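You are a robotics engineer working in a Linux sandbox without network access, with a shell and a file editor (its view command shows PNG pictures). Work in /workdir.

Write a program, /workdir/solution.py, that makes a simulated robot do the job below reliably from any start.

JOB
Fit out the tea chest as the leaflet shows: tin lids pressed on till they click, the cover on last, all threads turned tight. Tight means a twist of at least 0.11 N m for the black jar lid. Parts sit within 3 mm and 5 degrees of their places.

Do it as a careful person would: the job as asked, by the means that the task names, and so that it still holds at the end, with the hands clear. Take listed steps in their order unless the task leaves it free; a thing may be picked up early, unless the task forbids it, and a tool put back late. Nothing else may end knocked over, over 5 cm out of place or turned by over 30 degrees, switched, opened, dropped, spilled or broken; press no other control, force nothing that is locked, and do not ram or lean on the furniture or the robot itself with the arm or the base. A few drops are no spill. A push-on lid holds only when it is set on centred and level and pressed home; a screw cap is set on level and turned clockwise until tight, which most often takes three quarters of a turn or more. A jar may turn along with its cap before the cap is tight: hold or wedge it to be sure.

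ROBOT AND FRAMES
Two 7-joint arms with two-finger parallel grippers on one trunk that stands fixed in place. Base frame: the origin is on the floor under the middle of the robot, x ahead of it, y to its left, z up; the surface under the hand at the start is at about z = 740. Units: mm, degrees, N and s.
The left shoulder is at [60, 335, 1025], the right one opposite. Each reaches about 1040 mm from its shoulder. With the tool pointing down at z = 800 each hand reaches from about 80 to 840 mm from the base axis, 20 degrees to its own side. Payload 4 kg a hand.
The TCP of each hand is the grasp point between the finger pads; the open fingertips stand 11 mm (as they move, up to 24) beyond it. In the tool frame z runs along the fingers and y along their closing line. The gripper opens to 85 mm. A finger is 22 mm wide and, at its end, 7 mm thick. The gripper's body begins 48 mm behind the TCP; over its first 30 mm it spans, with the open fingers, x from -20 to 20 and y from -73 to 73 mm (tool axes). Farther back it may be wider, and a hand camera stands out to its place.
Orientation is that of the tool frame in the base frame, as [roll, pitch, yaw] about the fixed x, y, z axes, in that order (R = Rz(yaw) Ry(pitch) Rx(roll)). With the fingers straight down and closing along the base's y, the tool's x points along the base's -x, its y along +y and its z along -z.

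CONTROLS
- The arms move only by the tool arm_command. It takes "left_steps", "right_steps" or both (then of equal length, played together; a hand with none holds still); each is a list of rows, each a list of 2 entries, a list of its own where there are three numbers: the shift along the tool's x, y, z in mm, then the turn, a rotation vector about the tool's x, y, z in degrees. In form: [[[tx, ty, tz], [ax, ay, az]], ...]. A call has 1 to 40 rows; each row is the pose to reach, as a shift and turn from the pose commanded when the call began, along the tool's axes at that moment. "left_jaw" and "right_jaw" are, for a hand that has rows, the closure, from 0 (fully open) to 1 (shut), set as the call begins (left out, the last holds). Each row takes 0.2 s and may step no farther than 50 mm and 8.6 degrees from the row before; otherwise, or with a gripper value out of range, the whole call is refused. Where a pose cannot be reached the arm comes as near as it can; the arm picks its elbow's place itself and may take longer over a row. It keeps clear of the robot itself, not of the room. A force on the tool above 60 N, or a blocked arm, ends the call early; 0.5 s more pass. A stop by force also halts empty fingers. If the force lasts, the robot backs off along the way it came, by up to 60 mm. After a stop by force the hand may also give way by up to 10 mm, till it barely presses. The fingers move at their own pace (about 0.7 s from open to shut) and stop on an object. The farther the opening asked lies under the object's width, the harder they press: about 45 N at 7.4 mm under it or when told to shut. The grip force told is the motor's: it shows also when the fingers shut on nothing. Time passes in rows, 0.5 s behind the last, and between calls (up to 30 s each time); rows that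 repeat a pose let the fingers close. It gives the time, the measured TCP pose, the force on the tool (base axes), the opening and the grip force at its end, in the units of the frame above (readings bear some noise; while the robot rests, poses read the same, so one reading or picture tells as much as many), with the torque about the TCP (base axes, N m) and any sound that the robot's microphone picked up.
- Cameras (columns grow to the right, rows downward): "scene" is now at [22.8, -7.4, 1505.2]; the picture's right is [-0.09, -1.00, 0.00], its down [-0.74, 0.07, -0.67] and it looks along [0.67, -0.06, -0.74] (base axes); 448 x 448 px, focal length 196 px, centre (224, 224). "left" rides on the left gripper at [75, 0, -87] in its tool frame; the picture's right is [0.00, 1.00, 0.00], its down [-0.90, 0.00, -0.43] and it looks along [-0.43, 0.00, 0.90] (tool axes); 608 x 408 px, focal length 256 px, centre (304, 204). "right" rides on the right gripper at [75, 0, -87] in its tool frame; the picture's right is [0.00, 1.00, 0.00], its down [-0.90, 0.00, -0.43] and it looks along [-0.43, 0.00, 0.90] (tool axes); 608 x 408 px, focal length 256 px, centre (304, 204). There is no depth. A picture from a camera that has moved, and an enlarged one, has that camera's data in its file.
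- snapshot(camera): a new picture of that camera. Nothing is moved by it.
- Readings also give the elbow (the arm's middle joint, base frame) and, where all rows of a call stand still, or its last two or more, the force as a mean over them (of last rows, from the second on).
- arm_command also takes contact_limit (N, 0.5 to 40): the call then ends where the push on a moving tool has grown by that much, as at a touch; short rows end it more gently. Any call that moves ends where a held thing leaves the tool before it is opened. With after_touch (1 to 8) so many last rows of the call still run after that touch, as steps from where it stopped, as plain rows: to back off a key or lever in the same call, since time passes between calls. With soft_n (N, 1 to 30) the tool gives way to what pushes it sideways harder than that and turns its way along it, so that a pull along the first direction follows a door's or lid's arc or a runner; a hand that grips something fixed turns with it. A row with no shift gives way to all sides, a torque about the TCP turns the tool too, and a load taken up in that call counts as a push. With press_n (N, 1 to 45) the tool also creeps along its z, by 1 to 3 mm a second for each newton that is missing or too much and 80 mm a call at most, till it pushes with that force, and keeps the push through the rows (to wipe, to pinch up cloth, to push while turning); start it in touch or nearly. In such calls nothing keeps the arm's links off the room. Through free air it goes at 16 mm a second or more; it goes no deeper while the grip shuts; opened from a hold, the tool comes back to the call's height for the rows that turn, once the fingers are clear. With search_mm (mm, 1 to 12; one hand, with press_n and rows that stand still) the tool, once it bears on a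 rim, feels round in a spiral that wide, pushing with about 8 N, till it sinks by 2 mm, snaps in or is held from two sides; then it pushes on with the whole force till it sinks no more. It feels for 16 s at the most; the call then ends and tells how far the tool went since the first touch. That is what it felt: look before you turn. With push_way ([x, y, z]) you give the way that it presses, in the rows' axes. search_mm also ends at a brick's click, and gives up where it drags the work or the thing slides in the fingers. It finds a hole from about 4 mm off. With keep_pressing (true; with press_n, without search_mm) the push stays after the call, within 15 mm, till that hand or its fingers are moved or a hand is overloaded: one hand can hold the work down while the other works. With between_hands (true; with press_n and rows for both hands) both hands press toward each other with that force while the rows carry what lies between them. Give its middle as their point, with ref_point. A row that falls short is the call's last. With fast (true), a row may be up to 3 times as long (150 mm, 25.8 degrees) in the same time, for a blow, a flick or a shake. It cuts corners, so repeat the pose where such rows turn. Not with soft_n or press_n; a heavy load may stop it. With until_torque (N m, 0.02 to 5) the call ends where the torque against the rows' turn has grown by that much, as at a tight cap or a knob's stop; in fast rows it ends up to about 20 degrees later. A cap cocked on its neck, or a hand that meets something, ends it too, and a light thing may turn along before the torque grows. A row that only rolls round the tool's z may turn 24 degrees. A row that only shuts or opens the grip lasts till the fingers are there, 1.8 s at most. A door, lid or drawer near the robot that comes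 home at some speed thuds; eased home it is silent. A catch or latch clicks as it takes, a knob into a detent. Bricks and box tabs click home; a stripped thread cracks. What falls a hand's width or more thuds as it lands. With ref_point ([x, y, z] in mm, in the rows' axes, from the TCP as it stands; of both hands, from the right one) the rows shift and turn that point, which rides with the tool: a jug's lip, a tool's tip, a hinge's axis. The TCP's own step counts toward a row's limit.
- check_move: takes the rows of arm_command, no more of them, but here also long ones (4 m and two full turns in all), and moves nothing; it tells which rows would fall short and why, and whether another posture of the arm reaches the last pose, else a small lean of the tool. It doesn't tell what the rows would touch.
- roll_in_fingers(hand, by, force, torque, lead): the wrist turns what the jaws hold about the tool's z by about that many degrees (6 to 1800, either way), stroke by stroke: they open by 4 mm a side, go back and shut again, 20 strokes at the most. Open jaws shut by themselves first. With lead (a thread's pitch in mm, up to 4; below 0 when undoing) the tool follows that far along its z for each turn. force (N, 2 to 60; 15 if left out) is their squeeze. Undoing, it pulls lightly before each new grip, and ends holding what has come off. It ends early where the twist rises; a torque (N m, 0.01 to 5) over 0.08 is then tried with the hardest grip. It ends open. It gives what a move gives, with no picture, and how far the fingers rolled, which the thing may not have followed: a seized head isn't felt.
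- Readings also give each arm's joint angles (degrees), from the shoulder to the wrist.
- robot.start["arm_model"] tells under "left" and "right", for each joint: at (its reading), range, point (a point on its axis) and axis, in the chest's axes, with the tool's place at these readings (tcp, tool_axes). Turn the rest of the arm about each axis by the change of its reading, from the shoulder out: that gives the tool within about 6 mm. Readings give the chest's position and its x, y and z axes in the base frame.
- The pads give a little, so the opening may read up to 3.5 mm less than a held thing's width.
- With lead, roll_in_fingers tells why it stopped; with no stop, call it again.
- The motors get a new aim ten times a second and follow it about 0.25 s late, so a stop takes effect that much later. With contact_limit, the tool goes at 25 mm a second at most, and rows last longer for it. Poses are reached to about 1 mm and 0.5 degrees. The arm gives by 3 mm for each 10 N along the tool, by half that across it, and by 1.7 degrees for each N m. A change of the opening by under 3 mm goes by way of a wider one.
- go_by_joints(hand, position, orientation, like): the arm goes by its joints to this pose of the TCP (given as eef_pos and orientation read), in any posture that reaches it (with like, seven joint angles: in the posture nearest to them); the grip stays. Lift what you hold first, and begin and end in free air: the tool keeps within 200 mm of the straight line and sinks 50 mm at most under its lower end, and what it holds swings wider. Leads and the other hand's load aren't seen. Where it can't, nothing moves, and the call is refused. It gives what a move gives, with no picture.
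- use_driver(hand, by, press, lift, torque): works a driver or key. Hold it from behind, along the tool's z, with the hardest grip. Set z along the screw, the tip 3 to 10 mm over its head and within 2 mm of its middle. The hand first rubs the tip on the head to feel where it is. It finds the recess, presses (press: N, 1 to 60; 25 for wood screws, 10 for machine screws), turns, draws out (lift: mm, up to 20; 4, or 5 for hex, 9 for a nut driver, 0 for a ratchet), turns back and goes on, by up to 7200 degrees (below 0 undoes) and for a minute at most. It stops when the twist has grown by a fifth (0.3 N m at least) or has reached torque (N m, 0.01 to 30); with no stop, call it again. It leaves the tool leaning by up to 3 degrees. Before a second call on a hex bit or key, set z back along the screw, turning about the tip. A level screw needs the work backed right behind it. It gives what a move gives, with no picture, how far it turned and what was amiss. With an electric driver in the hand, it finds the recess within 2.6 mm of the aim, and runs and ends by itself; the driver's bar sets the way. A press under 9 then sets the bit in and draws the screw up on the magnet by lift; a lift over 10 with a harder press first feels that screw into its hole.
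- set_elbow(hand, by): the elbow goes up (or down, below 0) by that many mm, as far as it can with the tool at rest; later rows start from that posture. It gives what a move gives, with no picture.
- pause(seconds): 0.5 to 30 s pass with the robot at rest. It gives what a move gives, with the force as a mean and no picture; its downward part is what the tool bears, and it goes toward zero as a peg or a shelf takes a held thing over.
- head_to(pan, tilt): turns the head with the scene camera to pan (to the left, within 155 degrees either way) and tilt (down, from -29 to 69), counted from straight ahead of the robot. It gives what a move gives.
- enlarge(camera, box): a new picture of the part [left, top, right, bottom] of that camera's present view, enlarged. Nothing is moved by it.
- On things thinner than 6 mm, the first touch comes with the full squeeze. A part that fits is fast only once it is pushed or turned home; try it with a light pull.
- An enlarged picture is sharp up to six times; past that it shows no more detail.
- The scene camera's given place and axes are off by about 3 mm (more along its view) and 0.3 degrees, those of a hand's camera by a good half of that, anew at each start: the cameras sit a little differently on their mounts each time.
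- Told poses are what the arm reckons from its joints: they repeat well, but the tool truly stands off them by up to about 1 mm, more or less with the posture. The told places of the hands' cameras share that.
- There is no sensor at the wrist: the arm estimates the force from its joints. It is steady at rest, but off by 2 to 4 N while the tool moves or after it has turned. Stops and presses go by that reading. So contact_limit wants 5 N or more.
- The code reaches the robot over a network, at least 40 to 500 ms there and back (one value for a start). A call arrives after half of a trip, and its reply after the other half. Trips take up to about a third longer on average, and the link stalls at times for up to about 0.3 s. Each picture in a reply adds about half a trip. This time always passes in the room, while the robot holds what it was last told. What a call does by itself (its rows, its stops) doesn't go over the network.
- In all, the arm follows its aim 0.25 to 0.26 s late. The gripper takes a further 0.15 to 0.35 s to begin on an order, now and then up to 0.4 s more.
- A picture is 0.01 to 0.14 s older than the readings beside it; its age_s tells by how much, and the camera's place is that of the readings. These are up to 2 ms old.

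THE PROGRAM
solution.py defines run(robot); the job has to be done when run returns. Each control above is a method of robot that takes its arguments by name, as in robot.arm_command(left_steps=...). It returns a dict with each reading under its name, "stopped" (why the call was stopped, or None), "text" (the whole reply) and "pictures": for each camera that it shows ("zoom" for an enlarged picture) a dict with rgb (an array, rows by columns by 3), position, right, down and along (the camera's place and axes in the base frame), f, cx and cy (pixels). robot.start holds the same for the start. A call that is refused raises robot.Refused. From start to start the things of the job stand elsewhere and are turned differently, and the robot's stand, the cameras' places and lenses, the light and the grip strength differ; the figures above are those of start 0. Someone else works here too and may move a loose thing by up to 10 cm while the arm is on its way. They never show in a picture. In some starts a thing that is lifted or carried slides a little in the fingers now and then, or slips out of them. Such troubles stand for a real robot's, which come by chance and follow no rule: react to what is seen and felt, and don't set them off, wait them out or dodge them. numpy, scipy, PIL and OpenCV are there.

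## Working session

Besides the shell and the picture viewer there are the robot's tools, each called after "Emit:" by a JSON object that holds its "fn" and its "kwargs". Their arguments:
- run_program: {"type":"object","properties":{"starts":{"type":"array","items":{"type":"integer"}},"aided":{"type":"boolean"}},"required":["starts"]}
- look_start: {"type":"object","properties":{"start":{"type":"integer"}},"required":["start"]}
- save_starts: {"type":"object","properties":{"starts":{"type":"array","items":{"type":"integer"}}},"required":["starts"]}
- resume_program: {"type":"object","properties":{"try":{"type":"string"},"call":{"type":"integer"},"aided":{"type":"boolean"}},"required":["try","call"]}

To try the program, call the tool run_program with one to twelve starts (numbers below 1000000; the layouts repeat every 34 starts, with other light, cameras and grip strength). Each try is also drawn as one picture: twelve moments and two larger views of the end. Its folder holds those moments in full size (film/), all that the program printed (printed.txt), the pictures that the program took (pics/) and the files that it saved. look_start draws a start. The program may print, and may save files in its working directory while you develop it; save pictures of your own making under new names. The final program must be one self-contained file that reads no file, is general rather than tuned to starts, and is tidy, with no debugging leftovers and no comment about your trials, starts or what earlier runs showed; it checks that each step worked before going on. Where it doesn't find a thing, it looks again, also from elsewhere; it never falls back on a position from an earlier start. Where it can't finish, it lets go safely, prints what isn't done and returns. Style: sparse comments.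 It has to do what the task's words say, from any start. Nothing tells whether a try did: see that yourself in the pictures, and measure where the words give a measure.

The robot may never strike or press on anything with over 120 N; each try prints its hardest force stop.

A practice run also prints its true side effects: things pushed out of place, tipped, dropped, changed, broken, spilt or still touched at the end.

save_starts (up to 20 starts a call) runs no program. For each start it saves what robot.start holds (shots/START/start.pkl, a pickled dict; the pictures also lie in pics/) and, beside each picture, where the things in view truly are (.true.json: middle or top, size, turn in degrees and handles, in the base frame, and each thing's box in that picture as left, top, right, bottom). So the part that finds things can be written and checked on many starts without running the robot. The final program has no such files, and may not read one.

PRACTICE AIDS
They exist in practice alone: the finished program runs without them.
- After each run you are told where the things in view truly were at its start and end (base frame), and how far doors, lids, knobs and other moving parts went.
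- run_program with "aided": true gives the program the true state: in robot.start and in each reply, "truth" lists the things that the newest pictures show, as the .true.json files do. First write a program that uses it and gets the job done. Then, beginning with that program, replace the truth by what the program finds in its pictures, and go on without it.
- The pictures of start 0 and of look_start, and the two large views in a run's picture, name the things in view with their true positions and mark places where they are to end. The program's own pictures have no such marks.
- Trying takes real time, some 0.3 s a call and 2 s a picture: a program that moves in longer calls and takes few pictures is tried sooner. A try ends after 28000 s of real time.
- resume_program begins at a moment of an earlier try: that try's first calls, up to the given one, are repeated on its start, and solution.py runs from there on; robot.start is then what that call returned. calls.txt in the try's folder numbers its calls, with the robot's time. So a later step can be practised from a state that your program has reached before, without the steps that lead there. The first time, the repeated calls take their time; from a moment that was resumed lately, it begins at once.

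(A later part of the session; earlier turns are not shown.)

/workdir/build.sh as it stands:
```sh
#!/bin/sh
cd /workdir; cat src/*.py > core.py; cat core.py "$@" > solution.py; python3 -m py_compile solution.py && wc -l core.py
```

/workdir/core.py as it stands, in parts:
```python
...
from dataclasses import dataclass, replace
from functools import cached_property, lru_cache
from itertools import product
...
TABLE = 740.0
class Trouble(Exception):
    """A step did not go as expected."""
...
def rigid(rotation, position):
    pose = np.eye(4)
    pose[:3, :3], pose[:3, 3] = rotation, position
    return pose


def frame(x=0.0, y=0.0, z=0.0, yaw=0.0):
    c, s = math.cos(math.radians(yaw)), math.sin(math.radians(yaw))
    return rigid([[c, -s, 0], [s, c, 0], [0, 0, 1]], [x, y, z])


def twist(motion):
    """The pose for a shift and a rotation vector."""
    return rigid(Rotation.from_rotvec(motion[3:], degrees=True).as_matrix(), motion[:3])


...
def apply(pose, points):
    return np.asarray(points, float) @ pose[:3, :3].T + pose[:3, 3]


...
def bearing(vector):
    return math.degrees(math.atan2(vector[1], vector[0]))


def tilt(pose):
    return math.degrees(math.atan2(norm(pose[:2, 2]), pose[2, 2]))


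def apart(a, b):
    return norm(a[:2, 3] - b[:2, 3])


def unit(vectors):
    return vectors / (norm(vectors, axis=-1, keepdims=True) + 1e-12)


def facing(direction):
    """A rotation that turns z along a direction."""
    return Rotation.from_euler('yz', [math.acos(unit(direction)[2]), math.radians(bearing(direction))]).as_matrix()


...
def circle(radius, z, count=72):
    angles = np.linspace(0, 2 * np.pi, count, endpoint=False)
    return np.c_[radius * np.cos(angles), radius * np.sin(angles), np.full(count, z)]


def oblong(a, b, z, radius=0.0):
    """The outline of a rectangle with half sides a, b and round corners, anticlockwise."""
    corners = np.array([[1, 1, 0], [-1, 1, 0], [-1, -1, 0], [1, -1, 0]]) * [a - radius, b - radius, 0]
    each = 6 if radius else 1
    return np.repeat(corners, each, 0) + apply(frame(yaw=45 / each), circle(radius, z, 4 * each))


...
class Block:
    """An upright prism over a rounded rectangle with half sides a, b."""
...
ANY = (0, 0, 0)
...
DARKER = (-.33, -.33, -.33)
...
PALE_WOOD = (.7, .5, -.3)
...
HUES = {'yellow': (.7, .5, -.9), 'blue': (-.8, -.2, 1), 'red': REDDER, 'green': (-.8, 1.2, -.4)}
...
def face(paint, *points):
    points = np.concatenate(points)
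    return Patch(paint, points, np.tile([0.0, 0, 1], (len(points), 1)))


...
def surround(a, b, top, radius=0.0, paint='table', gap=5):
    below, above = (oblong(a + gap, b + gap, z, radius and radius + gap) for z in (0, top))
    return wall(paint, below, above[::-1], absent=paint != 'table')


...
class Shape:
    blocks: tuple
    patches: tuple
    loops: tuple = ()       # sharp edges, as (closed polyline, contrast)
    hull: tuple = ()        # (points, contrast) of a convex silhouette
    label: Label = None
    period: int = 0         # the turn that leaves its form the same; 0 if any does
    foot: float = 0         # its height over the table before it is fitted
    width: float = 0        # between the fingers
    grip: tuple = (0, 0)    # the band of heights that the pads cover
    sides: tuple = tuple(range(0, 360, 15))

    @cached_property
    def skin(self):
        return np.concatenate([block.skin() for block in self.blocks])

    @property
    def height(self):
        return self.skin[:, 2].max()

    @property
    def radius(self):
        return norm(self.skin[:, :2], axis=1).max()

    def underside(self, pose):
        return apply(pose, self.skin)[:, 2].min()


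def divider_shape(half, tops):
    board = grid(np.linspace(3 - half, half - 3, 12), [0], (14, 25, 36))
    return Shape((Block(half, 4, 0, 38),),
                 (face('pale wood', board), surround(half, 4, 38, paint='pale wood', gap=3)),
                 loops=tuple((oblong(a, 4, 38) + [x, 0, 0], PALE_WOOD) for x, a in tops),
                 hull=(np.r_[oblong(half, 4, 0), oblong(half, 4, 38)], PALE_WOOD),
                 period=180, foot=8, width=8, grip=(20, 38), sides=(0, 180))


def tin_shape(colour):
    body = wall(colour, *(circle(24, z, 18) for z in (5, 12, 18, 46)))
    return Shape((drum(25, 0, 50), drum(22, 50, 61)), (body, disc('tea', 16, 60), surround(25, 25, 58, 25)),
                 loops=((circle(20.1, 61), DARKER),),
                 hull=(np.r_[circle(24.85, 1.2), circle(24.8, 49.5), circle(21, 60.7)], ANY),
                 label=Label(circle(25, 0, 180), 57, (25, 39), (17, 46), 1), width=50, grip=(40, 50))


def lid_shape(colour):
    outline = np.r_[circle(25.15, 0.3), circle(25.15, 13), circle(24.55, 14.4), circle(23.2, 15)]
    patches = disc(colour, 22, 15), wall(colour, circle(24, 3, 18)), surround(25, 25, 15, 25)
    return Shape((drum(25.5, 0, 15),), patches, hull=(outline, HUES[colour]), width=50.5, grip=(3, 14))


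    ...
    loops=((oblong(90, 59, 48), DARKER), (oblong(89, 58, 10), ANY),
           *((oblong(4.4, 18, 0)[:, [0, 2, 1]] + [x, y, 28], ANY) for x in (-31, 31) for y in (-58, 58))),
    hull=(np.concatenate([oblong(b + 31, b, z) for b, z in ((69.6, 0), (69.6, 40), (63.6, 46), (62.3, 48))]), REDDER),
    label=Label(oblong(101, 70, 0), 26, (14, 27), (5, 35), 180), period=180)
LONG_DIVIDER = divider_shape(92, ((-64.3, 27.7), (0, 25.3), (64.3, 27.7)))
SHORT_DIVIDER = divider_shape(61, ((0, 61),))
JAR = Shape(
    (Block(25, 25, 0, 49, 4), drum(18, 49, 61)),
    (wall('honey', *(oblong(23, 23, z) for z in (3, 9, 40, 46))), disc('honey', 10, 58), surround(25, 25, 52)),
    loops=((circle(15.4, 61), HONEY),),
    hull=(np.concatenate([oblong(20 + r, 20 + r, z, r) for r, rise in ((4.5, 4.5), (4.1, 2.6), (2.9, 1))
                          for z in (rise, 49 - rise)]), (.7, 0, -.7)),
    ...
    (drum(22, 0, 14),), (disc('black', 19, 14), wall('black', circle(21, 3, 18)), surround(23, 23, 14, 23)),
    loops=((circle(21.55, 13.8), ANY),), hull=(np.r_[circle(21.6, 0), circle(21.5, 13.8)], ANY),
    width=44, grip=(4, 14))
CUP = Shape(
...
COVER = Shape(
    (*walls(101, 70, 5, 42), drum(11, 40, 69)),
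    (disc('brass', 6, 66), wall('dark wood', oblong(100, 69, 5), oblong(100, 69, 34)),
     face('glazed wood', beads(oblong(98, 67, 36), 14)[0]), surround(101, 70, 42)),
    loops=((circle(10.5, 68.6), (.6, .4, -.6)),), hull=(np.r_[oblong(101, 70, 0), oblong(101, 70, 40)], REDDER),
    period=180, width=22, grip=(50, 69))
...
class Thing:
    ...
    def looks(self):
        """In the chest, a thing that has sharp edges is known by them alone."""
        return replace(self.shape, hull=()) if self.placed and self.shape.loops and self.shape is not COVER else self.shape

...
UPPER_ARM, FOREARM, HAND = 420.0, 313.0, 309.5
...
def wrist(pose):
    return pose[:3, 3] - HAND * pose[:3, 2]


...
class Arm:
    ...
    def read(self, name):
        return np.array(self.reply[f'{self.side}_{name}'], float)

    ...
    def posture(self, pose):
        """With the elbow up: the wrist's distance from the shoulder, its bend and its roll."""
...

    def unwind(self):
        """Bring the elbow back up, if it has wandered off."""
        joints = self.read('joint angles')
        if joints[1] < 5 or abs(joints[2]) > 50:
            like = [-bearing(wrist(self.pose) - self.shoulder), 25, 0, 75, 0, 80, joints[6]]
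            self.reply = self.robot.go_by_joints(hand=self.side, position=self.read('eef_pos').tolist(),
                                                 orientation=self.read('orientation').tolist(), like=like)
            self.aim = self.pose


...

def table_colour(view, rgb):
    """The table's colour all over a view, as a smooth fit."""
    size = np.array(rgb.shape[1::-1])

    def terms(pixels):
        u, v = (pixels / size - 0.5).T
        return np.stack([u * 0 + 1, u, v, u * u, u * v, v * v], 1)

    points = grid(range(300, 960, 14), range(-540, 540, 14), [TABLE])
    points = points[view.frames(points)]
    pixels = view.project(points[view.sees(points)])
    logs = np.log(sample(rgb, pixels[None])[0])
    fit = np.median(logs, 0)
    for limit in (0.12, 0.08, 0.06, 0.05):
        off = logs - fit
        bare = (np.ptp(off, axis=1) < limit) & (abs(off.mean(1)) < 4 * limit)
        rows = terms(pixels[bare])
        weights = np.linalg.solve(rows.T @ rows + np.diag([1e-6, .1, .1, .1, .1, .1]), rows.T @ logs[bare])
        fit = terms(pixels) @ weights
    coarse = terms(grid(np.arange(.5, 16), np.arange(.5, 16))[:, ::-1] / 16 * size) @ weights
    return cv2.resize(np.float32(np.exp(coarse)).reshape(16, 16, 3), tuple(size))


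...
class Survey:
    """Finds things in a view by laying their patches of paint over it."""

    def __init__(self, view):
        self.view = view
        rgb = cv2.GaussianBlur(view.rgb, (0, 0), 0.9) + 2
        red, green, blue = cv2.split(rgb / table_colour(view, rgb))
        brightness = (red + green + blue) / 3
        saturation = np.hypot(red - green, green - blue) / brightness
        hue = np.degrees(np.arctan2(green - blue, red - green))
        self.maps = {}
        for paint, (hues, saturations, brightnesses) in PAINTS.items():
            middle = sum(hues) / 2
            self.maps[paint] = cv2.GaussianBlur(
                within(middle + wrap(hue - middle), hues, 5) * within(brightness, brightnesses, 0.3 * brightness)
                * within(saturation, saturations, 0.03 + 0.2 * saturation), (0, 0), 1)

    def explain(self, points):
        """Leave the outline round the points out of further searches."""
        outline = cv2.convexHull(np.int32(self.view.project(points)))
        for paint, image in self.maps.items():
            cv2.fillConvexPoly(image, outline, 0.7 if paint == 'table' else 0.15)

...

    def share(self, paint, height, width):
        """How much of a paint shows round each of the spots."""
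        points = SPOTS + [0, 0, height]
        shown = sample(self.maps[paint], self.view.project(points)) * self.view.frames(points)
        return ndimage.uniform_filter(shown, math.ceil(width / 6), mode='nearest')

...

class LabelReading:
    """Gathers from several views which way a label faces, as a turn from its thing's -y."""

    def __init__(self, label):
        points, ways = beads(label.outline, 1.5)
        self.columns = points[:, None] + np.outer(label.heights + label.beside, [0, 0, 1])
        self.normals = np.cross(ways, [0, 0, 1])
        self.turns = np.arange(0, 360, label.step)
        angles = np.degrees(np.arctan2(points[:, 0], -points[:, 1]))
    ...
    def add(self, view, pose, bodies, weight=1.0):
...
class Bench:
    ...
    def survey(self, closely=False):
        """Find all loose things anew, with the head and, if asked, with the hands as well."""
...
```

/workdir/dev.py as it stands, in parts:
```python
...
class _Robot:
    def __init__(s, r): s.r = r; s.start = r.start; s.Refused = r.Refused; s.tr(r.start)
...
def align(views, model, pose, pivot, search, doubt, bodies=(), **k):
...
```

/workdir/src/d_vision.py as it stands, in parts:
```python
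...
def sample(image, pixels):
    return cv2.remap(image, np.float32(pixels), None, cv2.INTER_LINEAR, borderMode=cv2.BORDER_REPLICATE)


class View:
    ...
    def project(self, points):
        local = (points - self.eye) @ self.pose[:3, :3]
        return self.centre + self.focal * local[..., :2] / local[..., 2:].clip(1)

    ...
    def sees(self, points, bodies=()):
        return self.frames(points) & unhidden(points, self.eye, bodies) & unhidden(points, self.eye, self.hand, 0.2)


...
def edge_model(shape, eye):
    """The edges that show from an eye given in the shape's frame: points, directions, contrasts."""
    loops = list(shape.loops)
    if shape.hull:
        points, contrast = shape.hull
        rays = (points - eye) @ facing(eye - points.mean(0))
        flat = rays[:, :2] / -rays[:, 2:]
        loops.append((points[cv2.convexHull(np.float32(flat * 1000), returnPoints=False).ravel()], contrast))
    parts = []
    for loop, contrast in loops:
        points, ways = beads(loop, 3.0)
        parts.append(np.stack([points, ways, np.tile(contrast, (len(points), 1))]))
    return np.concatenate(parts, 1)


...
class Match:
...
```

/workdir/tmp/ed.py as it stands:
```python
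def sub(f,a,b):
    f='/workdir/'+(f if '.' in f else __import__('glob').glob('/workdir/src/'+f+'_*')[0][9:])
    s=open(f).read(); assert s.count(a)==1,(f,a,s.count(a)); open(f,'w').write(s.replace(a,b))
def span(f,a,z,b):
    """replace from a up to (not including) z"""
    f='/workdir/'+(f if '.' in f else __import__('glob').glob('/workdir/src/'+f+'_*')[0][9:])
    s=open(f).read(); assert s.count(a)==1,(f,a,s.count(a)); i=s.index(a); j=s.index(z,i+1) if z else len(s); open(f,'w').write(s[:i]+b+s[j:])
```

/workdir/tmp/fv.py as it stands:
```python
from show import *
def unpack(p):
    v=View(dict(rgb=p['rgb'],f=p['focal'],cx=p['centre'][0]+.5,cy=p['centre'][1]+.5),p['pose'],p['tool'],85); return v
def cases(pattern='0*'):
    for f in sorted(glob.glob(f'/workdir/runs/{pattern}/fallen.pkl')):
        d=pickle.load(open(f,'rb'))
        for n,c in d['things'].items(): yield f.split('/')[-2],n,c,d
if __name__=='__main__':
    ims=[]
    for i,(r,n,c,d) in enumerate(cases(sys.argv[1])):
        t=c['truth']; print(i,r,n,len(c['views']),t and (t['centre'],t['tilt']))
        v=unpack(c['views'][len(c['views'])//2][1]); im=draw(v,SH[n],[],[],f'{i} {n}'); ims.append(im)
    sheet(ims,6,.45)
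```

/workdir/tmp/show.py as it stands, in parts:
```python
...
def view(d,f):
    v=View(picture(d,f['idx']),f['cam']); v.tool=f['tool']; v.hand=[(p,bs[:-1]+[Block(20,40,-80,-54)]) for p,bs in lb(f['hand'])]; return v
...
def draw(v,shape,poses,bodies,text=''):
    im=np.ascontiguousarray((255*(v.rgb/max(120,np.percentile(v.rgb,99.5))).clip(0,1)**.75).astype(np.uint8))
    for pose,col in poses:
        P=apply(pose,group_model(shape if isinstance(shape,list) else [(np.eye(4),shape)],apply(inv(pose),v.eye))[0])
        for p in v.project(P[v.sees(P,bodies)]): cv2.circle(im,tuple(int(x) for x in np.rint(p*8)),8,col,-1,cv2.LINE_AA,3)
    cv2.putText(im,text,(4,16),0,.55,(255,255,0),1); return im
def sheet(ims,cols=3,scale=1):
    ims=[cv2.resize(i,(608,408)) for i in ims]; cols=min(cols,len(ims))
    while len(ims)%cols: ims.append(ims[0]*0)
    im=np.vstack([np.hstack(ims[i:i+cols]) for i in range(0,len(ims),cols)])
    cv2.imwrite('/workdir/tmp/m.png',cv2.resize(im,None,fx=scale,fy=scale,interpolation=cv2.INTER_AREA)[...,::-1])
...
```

View /workdir/tmp/m.png

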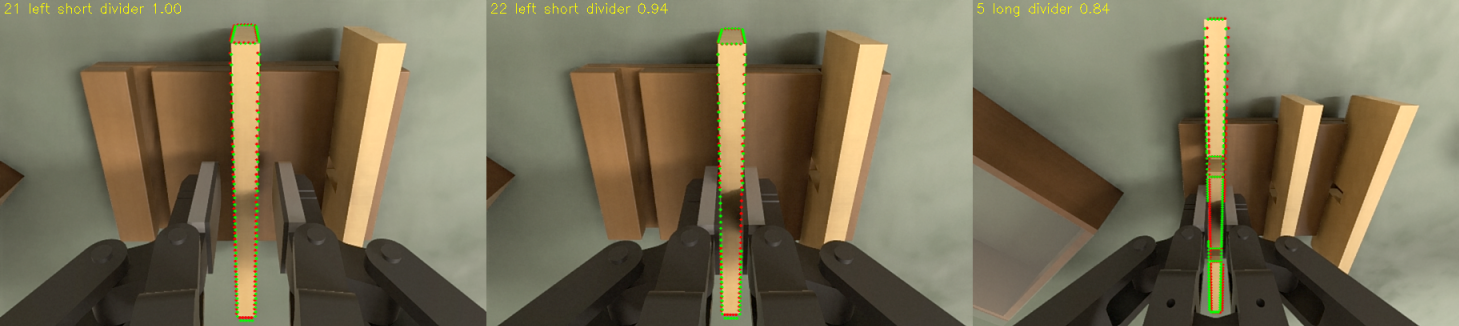

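```bash
cd /workdir/tmp; cat > e.py <<'E'
from ed import *
span('c','    def unwind','','''    def swing_to(self, goal):
        """Go by the joints, so as to end with the elbow up."""
        stretch, bend, roll = self.posture(goal)
        way, swing = bearing(wrist(goal) - self.shoulder), self.swing(goal)
        elbow = math.degrees(math.acos((stretch ** 2 - UPPER_ARM ** 2 - FOREARM ** 2) / (2 * UPPER_ARM * FOREARM)))
        hand = goal[:3, 2] @ Rotation.from_euler('yz', [swing + elbow, way], degrees=True).as_matrix()
        like = [-self.sign * way, swing, 0, elbow, self.sign * bearing(hand), bend, -self.sign * roll]
        angles = Rotation.from_matrix(goal[:3, :3]).as_euler('xyz', degrees=True)
        self.reply = self.robot.go_by_joints(hand=self.side, position=goal[:3, 3].tolist(),
                                             orientation=angles.tolist(), like=like)
        self.aim = self.pose
        if self.reply['stopped']:
            raise Trouble(f'the {self.side} arm did not get through')

    def unwind(self):
        """Bring the elbow back up, if it has wandered off."""
        joints = self.read('joint angles')
        if min(joints[1], joints[5]) < 5 or abs(joints[2]) > 50:
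            self.swing_to(self.aim)


''')
span('b','    return Shape((Block(half, 4, 0, 38),),','def tin_shape','''    faces = [oblong(a, 4.05, 38) + [x, 0, 0] for x, a in tops]
    cuts = [window(4.4, 9.5, [x, y, z], y) for x, z in notches for y in (-4, 4)]
    return Shape((Block(half, 4, 0, 38),),
                 (face('pale wood', board), surround(half, 4, 38, paint='pale wood', gap=3)),
                 loops=(*((loop, PALE_WOOD) for loop in faces), *((loop, DARKER) for loop in cuts)),
                 hull=(np.r_[oblong(half, 4.05, 0), oblong(half, 4.05, 38)], PALE_WOOD),
                 period=180, foot=8, width=8, grip=(20, 38), sides=(0, 180))


''')
sub('b','def divider_shape(half, tops):','''def window(a, b, middle, side):
    """An upright rectangle that faces one side along y."""
    return oblong(a, b, 0)[::-np.sign(side), [0, 2, 1]] + middle


def divider_shape(half, tops, notches):''')
sub('b','(64.3, 27.7)))','(64.3, 27.7)), ((-31, 28.5), (31, 28.5)))')
sub('b','((0, 61),))','((0, 61),), ((0, 9.5),))')
sub('b','(oblong(4.4, 18, 0)[:, [0, 2, 1]] + [x, y, 28], ANY)','(window(4.4, 18, [x, y, 28], -y), ANY)')
sub('b','as (closed polyline, contrast)','as (polyline that is anticlockwise where it shows, contrast)')
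sub('b','patches, hull=(outline, HUES[colour]), width=50.5, grip=(3, 14))','patches, loops=((circle(22.4, 0)[::-1], DARKER),),\n                 hull=(outline, HUES[colour]), width=50.5, grip=(3, 14))')
sub('b','loops=((circle(21.55, 13.8), ANY),), hull=(np.r_[circle(21.6, 0), circle(21.5, 13.8)], ANY),\n    width','loops=((circle(21.55, 13.8), ANY), (circle(18.6, 0)[::-1], DARKER)),\n    hull=(np.r_[circle(21.6, 0), circle(21.5, 13.8)], ANY), width')
span('b','        """In the chest, a thing','    @property\n    def home','''        """Down in the chest, a thing is known by its sharp edges alone."""
        sunk = self.placed and self.fixing != 'snap' and self.shape is not COVER
        return replace(self.shape, hull=()) if sunk else self.shape

''')
sub('d','''    loops = list(shape.loops)
''','''    loops = [(loop, contrast) for loop, contrast in shape.loops
             if np.cross(loop[1] - loop[0], loop[2] - loop[1]) @ (eye - loop[0]) > 0]
''')
sub('e','''class LabelReading:''','''def tumbled(surveys, shape, spot):
    """Poses near a spot, at any tilt, in which a shape fills the outline of its paints; the best first."""
    random = np.random.default_rng(0)
    skin = shape.skin - [0, 0, shape.height / 2]

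    def rate(turns, places):
        points = skin @ turns.as_matrix().transpose(0, 2, 1)
        places[:, 2] = places[:, 2].clip(TABLE - points[..., 2].min(1), TABLE + 110)
        return np.prod([survey.fill(shape, points + places[:, None]) for survey in surveys], 0)

    turns, places = Rotation.random(6000, random), spot + random.normal(0, 12 + shape.radius / 4, (6000, 3))
    best = np.argsort(-rate(turns, places))[:40]
    for spread in np.geomspace(12, 1, 20):
        best = np.repeat(best, 25)
        steps = random.normal(0, spread, (1000, 6)) * np.tile(np.linspace(0, 1, 25), 40)[:, None]
        turns = turns[best] * Rotation.from_rotvec(steps[:, 3:] / [25, shape.radius, shape.radius])
        places = places[best] + steps[:, :3]
        rating = rate(turns, places)
        best = rating.reshape(40, 25).argmax(1) + np.arange(0, 1000, 25)
    best = best[np.argsort(-rating[best])]
    return [(rigid(turns[k].as_matrix(), places[k]) @ frame(z=-shape.height / 2), rating[k] ** (1 / len(surveys))) for k in best]


class LabelReading:''')
sub('e','''    def share(self''','''    def fill(self, shape, clouds):
        """How well the outline of each cloud of points fits round the shape's paints, from 0 to 1."""
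        ways = circle(1, 0, 16) @ facing(self.view.eye - clouds.mean((0, 1))).T
        corners = np.take_along_axis(clouds, (clouds @ ways.T).argmax(1)[..., None], 1)
        legs = np.roll(corners, -1, 1) - corners
        outward = unit(ways + np.roll(ways, -1, 0))
        weights = np.tile(norm(np.cross(legs, np.cross(ways[0], ways[4])), axis=2), 3)
        rim = np.concatenate([corners + share * legs for share in (1 / 6, 3 / 6, 5 / 6)], 1)
        outward = np.tile(outward, (3, 1))
        paints = [patch.paint for patch in shape.patches if patch.paint != 'table']

        def shown(points, paints):
            pixels = self.view.project(points)
            return np.average(np.max([sample(self.plain[paint], pixels) for paint in paints], 0), 1, weights)

        own = set(paints + ['grey'] * bool(shape.label))
        inside = shown(rim - 2.5 * outward, own) + shown((rim + clouds.mean(1)[:, None]) / 2, own) / 2
        return (inside + shown(rim - 4 * outward, paints[:1])) / 2.5 * (1 - shown(rim + 3 * outward, paints[:1]))

    def share(self''')
sub('e','''
    def explain(''','''        self.plain = {paint: image.copy() for paint, image in self.maps.items()}

    def explain(''')
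E
python3 e.py; (cd ..; ./build.sh dev.py); cat > tf.py <<'E'
from fv import *
import time,re
np.set_printoptions(suppress=True,linewidth=200)
ims=[]
for i,(r,n,c,d) in enumerate(cases()):
    if len(c['views'])<1 or (len(sys.argv)>1 and str(i) not in sys.argv[1:]): continue
    sh=SH[n]; t0=time.time()
    S=[Survey(unpack(a)) for a,b in c['views']]; Z=[unpack(b) for a,b in c['views']]
    P=tumbled(S,sh,np.r_[np.add(c['spot'][:2],[8,-8]),765]); p,s=P[0]; t=c['truth']
    print(i,n[-12:],len(S),round(s,2),round(tilt(p)),t and (t['tilt'],(apply(p,[0,0,sh.height/2])-t['centre']).round()),round(time.time()-t0,1))
    ims.append(draw(Z[len(Z)//2],sh,[(p,(255,0,255))],[],f'{i} {s:.2f}'))
sheet(ims,8,.36)
E
python3 tf.py | sed 's/array//g; s/  */ /g'
```

```text
1702 core.py
0 long divider 1 0.88 25 (96, ([-11., 3., 14.])) 0.9
1 hort divider 3 0.82 3 (0, ([0., 2., 4.])) 1.7
2 honey jar 3 0.58 15 (90, ([ 5., -3., 18.])) 1.8
3 drip cup 3 0.84 3 (0, ([0., 1., 6.])) 1.3
4 lack jar lid 1 0.57 110 None 0.4
5 strainer 1 0.48 137 (81, ([2., 8., 2.])) 0.5
6 blue tin 1 0.88 105 (90, ([-4., -3., 4.])) 0.5
7 green tin 2 0.8 6 (180, ([0., 1., 5.])) 1.0
8 blue lid 3 0.95 3 (0, ([-0., 0., 2.])) 1.4
9 red lid 1 0.97 44 (0, ([-3., 1., 6.])) 0.5
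10 long divider 3 0.9 94 (89, ([-2., 2., 2.])) 3.0
11 hort divider 3 0.82 90 (90, ([-6., -1., 2.])) 2.6
12 honey jar 2 0.66 15 (0, ([-3., 1., 6.])) 1.2
13 drip cup 3 0.96 87 (90, ([-1., -2., 1.])) 1.6
14 lack jar lid 3 0.54 180 None 1.4
15 strainer 3 0.74 75 (80, ([ 1., -1., 2.])) 1.7
16 yellow tin 3 0.74 177 (180, ([-1., 1., 3.])) 1.8
17 blue tin 3 0.77 177 (180, ([ 0., -2., 3.])) 1.8
18 green tin 3 0.71 87 (90, ([ 2., -1., 3.])) 1.8
19 yellow lid 2 0.92 172 (180, ([1., 1., 4.])) 0.8
20 long divider 3 0.77 98 (90, ([2., 0., 4.])) 2.6
21 hort divider 3 0.58 103 (0, ([-96., 23., -5.])) 2.2
22 drip cup 2 0.93 91 (90, ([1., 2., 6.])) 1.2
23 lack jar lid 2 0.57 63 None 1.1
24 strainer 3 0.3 76 (80, ([0., 0., 3.])) 2.0
25 yellow tin 3 0.79 86 (90, ([ 2., -3., 2.])) 2.1
26 green tin 1 0.7 19 (0, ([-11., -5., 7.])) 0.7
27 red lid 3 0.98 174 (180, ([-1., -1., 3.])) 1.6
28 honey jar 3 0.59 14 (90, ([ 4., 1., 17.])) 2.0
29 drip cup 2 0.91 0 (0, ([-0., 2., 2.])) 1.2
30 lack jar lid 2 0.59 80 None 1.1
31 yellow tin 3 0.36 87 (90, ([-3., -1., 6.])) 2.2
32 blue tin 3 0.69 91 (90, ([ 0., -0., 0.])) 2.1
33 red tin 1 0.81 16 (0, ([-8., 0., 6.])) 0.7
34 yellow lid 2 0.96 172 (180, ([-1., 0., 4.])) 1.0
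35 green lid 3 0.53 177 (0, ([-0., -0., 2.])) 1.6
36 honey jar 1 0.74 131 (0, ([-6., -4., 6.])) 0.8
37 drip cup 3 0.95 91 (90, ([0., 0., 1.])) 1.8
38 strainer 1 0.98 142 (0, ([ 8., -2., 10.])) 0.8
39 yellow tin 2 0.77 84 (90, ([2., 4., 3.])) 1.4
40 green tin 2 0.76 87 (90, ([-2., -0., 2.])) 1.5
41 blue lid 2 0.96 1 (0, ([-1., 0., 2.])) 0.8
42 red lid 3 0.98 173 (180, ([-1., -0., 4.])) 1.3
```

View /workdir/tmp/m.png

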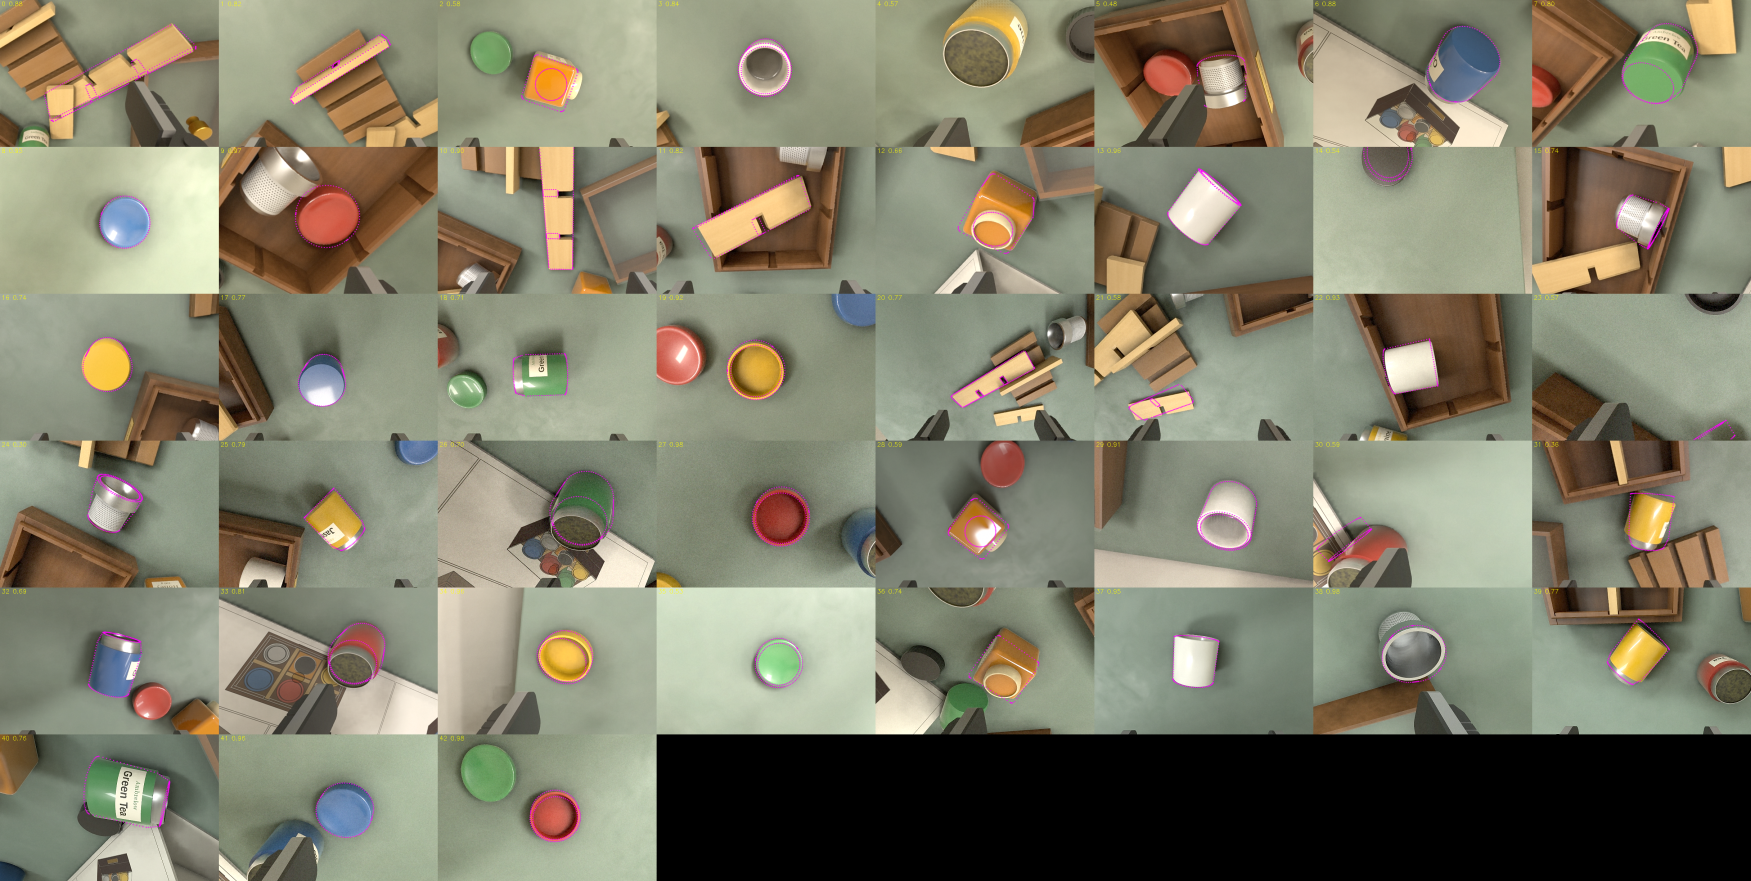

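```bash
cd /workdir/tmp; cat > e.py <<'E'
from ed import *
span('e','def tumbled(','class LabelReading','''def tumbled(surveys, shape, spot):
    """Poses of a shape's middle near a spot, at any tilt, in which it fills the outline of its paints."""
    random = np.random.default_rng(0)
    hull = shape.hull[0][::1 + len(shape.hull[0]) // 64] - shape.middle

    def rate(turns, places):
        points = hull @ turns.as_matrix().transpose(0, 2, 1)
        places[:, 2] = places[:, 2].clip(TABLE - points[..., 2].min(1), TABLE + 130)
        return np.prod([survey.fill(shape, points + places[:, None]) for survey in surveys], 0)

    turns, places = Rotation.random(6000, random), spot + random.normal(0, 12 + shape.radius / 4, (6000, 3))
    best = np.argsort(-rate(turns, places))[:40]
    for spread in np.geomspace(12, 1, 24):
        best = np.repeat(best, 25)
        steps = random.normal(0, spread, (1000, 6)) * np.tile(np.linspace(0, 1, 25), 40)[:, None]
        turns = turns[best] * Rotation.from_rotvec(steps[:, 3:] / [25, shape.radius, shape.radius])
        places = places[best] + steps[:, :3]
        rating = rate(turns, places)
        best = rating.reshape(40, 25).argmax(1) + np.arange(0, 1000, 25)
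    poses = []
    for k in best[np.argsort(-rating[best])]:
        pose = rigid(turns[k].as_matrix(), places[k])
        if rating[k] > 0.15 ** len(surveys) and all(apart(pose, p) > 8 or abs(pose[:3, 2] @ p[:3, 2]) < 0.97 for p in poses):
            poses.append(pose)
    return poses[:4]


def match_fallen(views, shape, middles, bodies):
    """The best match of a shape at any of these poses of its middle, any way up."""
    flips = [(0, 0), (180, 0)] + [(90, 0), (-90, 0), (0, 90), (0, -90)] * (shape is JAR)
    angle = 100 / shape.radius
    search = np.array([shape.radius / 10, 2, 2, 4, angle, angle * bool(shape.period)])
    matches = [Match(None)]
    for middle, flip in product(middles, flips):
        found = Match(middle @ twist([0, 0, 0, *flip, 0]) @ frame(*-shape.middle))
        for _ in range(2):
            found = align(views, partial(edge_model, shape), found.pose, found.pose @ frame(*shape.middle),
                          search, 2 * search, bodies)
        matches.append(found)
    return max(matches, key=lambda found: (bool(found), found.count * (found.share - 0.45)))


''')
sub('a','import cached_property, lru_cache','import cached_property, lru_cache, partial')
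sub('b','''    def underside''','''    @property
    def middle(self):
        return np.array([0, 0, self.hull[0][:, 2].max() / 2])

    def underside''')
E
python3 e.py; (cd ..; ./build.sh dev.py); cat > tf.py <<'E'
from fv import *
import time,re
from multiprocessing import Pool
np.set_printoptions(suppress=True,linewidth=200)
C=list(cases())
def one(i):
    r,n,c,d=C[i]; sh=SH[n]; t0=time.time()
    S=[Survey(unpack(a)) for a,b in c['views']]; Z=[unpack(b) for a,b in c['views']]
    B=[(p,SH[k].blocks) for k,(p,_) in d['poses'].items() if p is not None and k!=n]
    P=tumbled(S,sh,np.r_[np.add(c['spot'][:2],[8,-8]),765]); m=match_fallen(Z,sh,P,B); t=c['truth']; p=m.pose
    if p is None: return f'{i} none',draw(Z[0],sh,[],[],str(i))
    e=t and (apply(p,[0,0,sh.height/2])-t['centre']); ok=t and norm(e)<4 and abs(tilt(p)-t['tilt'])<4 and m
    return (f'{i}:{m.share:.2f}' if ok else f"\n{i} {n[-12:]} v{len(S)} {m.share:.2f} {bool(m)} {tilt(p):.0f} {t and (t['tilt'],e.round().tolist())} {time.time()-t0:.0f}s\n"),draw(Z[len(Z)//2],sh,[(p,(255,0,255))],[],f'{i}')
I=[i for i,c in enumerate(C) if (str(i) in sys.argv[1:] if len(sys.argv)>1 else len(c[2]['views'])>1 and c[2]['truth'])]
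with Pool(2) as P: R=P.map(one,I)
print(' '.join(r[0] for r in R).replace('\n \n','\n')); sheet([r[1] for r in R],4 if len(R)<13 else 8,.6 if len(R)<13 else .36)
E
export OMP_NUM_THREADS=1; python3 tf.py
```

```text
1725 core.py
1:0.70 2:0.77 3:0.94 7 none 8:0.77 
10 long divider v3 0.56 True 75 (89, [-2.0, 2.0, 3.0]) 11s
 11:0.65 12:0.76 13:0.73 15:0.68 16:0.63 17:0.83 18:0.71 19:0.76 20:0.63 
21 hort divider v3 0.53 True 75 (0, [-107.0, 29.0, -19.0]) 7s
 22:0.80 
24 strainer v3 0.45 True 50 (80, [-1.0, -4.0, 11.0]) 5s
 25:0.70 27:0.71 28:0.71 29:0.98 31 none 32:0.85 34:0.72 35:0.80 37:0.90 39:0.80 40:0.69 41:0.90 42:0.72
```

```bash
cd /workdir/tmp; export OMP_NUM_THREADS=1; sed -i 's/matches = \[Match(None)\]/matches = []/; s/found.count \* (found.share - 0.45)))/found.count * (found.share - 0.45)), default=Match(None))/' ../src/e_survey.py; (cd ..; ./build.sh dev.py); python3 tf.py 7 10 21 24 31 19 18 15
```

```text
1725 core.py

7 green tin v2 0.45 False 133 (180, [12.0, 0.0, 8.0]) 4s
10 long divider v3 0.56 True 75 (89, [-2.0, 2.0, 3.0]) 11s
 15:0.68 18:0.71 19:0.76 
21 hort divider v3 0.53 True 75 (0, [-107.0, 29.0, -19.0]) 7s
24 strainer v3 0.45 True 50 (80, [-1.0, -4.0, 11.0]) 5s
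31 yellow tin v3 0.43 False 89 (90, [-2.0, -2.0, 6.0]) 4s
```

View /workdir/tmp/m.png

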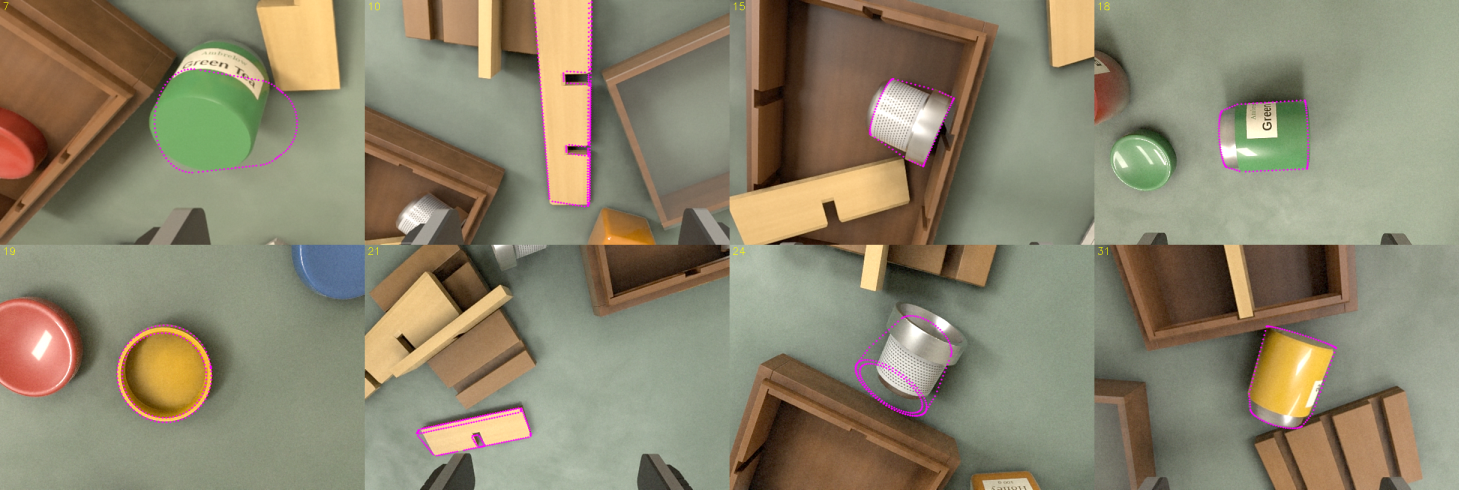

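```bash
cd /workdir/tmp; export OMP_NUM_THREADS=1; cat > e.py <<'E'
from ed import *
span('e','    search = np.array([shape.radius / 10','class LabelReading','''    search = np.array([shape.radius / 10, 2, shape.height / 8, 16 if shape.foot else 5, angle, angle * bool(shape.period)])
    model, slack, best = partial(edge_model, shape), np.array([1, 1, 1, 0, 0, 0]), Match(None)
    for middle, flip in product(middles, flips):
        pose = middle @ twist([0, 0, 0, *flip, 0]) @ frame(*-shape.middle)
        for share in (1, 0.6):
            pose = align(views, model, pose, pose @ frame(*shape.middle), share * search, 2 * search, bodies).pose
        checks = [align([view], model, pose, frame(), slack, slack, bodies) for view in views]
        count = sum(check.count for check in checks)
        found = Match(pose, sum(check.share * check.count for check in checks) / max(1, count), count)
        if found.count * (found.share - 0.55) > best.count * (best.share - 0.55):
            best = found
    return best


''')
sub('e','def table_colour(view, rgb):','def table_colour(view, rgb, bodies):')
sub('e','view.project(points[view.sees(points)])','view.project(points[view.sees(points, bodies)])')
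sub('e','def __init__(self, view):','def __init__(self, view, bodies=()):')
sub('e','table_colour(view, rgb))','table_colour(view, rgb, bodies))')
sub('tmp/tf.py',"    S=[Survey(unpack(a)) for a,b in c['views']]; Z=[unpack(b) for a,b in c['views']]\n","")
sub('tmp/tf.py',"    P=tumbled","    S=[Survey(unpack(a),B) for a,b in c['views']]; Z=[unpack(b) for a,b in c['views']]\n    P=tumbled")
E
python3 e.py; (cd ..; ./build.sh dev.py); python3 tf.py; cat > mp.py <<'E'
from fv import *
C=list(cases()); ims=[]
for i in map(int,sys.argv[1:]):
    r,n,c,d=C[i]; B=[(p,SH[k].blocks) for k,(p,_) in d['poses'].items() if p is not None and k!=n]
    for a,b in c['views'][:2]:
        s=Survey(unpack(a),B); ims+=[draw(s.view,SH[n],[],[]),np.uint8(255*np.dstack([s.plain[SH[n].patches[0].paint],s.plain['table']*.4,s.plain['grey']]))]
sheet(ims,4,.55)
E
python3 mp.py 24 31
```

```text
1728 core.py
1:0.79 2:0.82 3:0.94 7:0.93 8:0.87 10:0.71 11:0.73 12:0.92 13:0.81 15:0.67 16:0.87 17:0.93 18:0.72 19:0.75 20:0.71 
21 hort divider v3 0.57 True 105 (0, [-107.0, 28.0, -18.0]) 14s
 22:0.78 24:0.81 25:0.80 
27 red lid v3 0.90 True 1 (180, [-1.0, -0.0, 1.0]) 5s
28 honey jar v3 0.71 True 178 (90, [4.0, 2.0, -7.0]) 21s
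 29:0.99 31:0.81 32:0.85 34:0.79 35:0.87 37:0.91 
39 yellow tin v2 0.65 True 84 (90, [6.0, 7.0, 2.0]) 4s
 40:0.75 41:0.91 42:0.73
```

View /workdir/tmp/m.png

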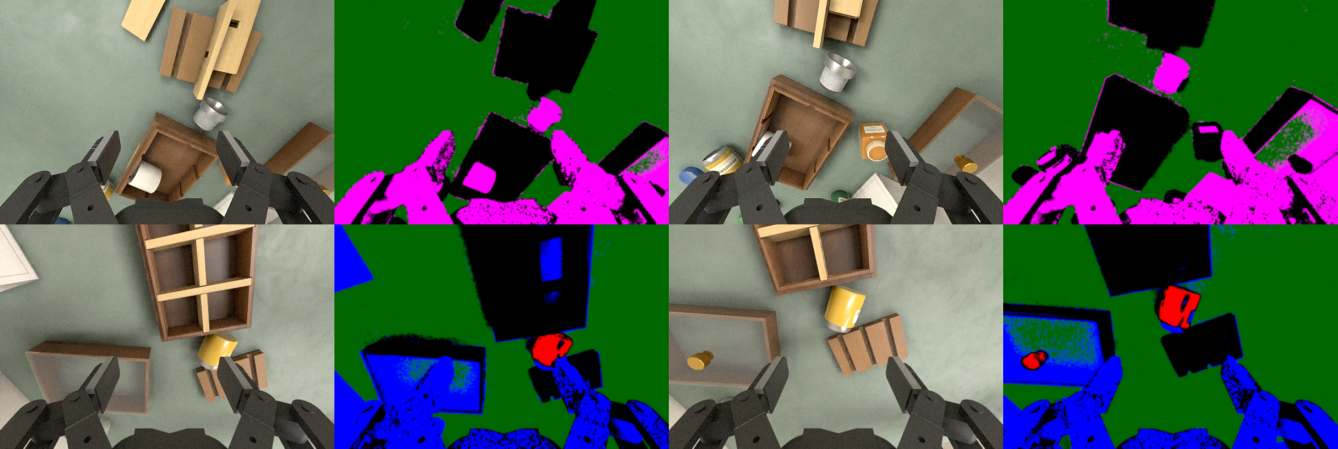

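```bash
cd /workdir/tmp; export OMP_NUM_THREADS=1; cat > rad.py <<'E'
from fv import *
C=list(cases())
def pose(i):
    r,n,c,d=C[i]; sh=SH[n]; B=[(p,SH[k].blocks) for k,(p,_) in d['poses'].items() if p is not None and k!=n]
    S=[Survey(unpack(a),B) for a,b in c['views']]; Z=[unpack(b) for a,b in c['views']]
    return Z,match_fallen(Z,sh,tumbled(S,sh,np.r_[c['spot'][:2],765])[:1],B).pose,sh
def scan(i,f,rs,cs):
    Z,p,sh=pose(i)
    if i==27: p=p@frame(z=15)@twist([0,0,0,180,0,0]) if tilt(p)<90 else p
    for c in cs:
        out=[]
        for r in rs:
            s=replace(sh,hull=(),loops=tuple((l,c) for l in f(r))); sl=np.array([.5,.5,0,0,0,0])
            out.append(np.mean([align([v],partial(edge_model,s),p,frame(),sl,sl).share for v in Z]).round(2))
        print(i,c,*out)
for i in (19,27,34,42): scan(i,lambda r:[circle(r,0)[::-1]],(21.4,21.8,22.2,22.6,23),(ANY,DARKER))
for i in (2,12): scan(i,lambda r:[circle(r,60.5),circle(r,60.5)[::-1]],(17,17.5,18,18.5,19,19.5),(ANY,))
E
python3 rad.py
```

```text
Traceback (most recent call last):
  File "/workdir/tmp/rad.py", line 16, in <module>
    for i in (19,27,34,42): scan(i,lambda r:[circle(r,0)[::-1]],(21.4,21.8,22.2,22.6,23),(ANY,DARKER))
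                            ~~~~^^^^^^^^^^^^^^^^^^^^^^^^^^^^^^^^^^^^^^^^^^^^^^^^^^^^^^^^^^^^^^^^^^^^^^
  File "/workdir/tmp/rad.py", line 14, in scan
    out.append(np.mean([align([v],partial(edge_model,s),p,frame(),sl,sl).share for v in Z]).round(2))
                        ~~~~~^^^^^^^^^^^^^^^^^^^^^^^^^^^^^^^^^^^^^^^^^^^
  File "/workdir/core.py", line 769, in align
    models = in_sight(pose)
  File "/workdir/core.py", line 761, in in_sight
    models = {view: model(apply(inv(at), view.eye)) for view in views}
                    ~~~~~^^^^^^^^^^^^^^^^^^^^^^^^^^
  File "/workdir/core.py", line 681, in edge_model
    return np.concatenate(parts, 1)
           ~~~~~~~~~~~~~~^^^^^^^^^^
ValueError: need at least one array to concatenate
```

```bash
cd /workdir/tmp; export OMP_NUM_THREADS=1; python3 - <<'E'
from ed import *
sub('d','''    parts = []
    for loop, contrast in loops:''','''    parts = [np.zeros((3, 0, 3))]
    for loop, contrast in loops:''')
sub('tmp/rad.py','if i==27:','if i>18:')
E
(cd ..; ./build.sh dev.py); python3 rad.py
```

```text
1728 core.py
19 (0, 0, 0) 0.56 0.53 0.56 0.74 0.97
19 (-0.33, -0.33, -0.33) 0.41 0.45 0.49 0.72 0.97
27 (0, 0, 0) 0.62 0.63 0.7 0.71 0.94
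27 (-0.33, -0.33, -0.33) 0.43 0.47 0.54 0.7 0.94
34 (0, 0, 0) 0.49 0.71 0.65 0.9 0.78
34 (-0.33, -0.33, -0.33) 0.51 0.53 0.55 0.89 0.79
42 (0, 0, 0) 0.55 0.55 0.54 0.65 0.97
42 (-0.33, -0.33, -0.33) 0.38 0.42 0.48 0.62 0.98
2 (0, 0, 0) 0.08 0.11 0.14 0.12 0.11 0.12
12 (0, 0, 0) 0.74 0.56 0.58 0.3 0.22 0.18
```

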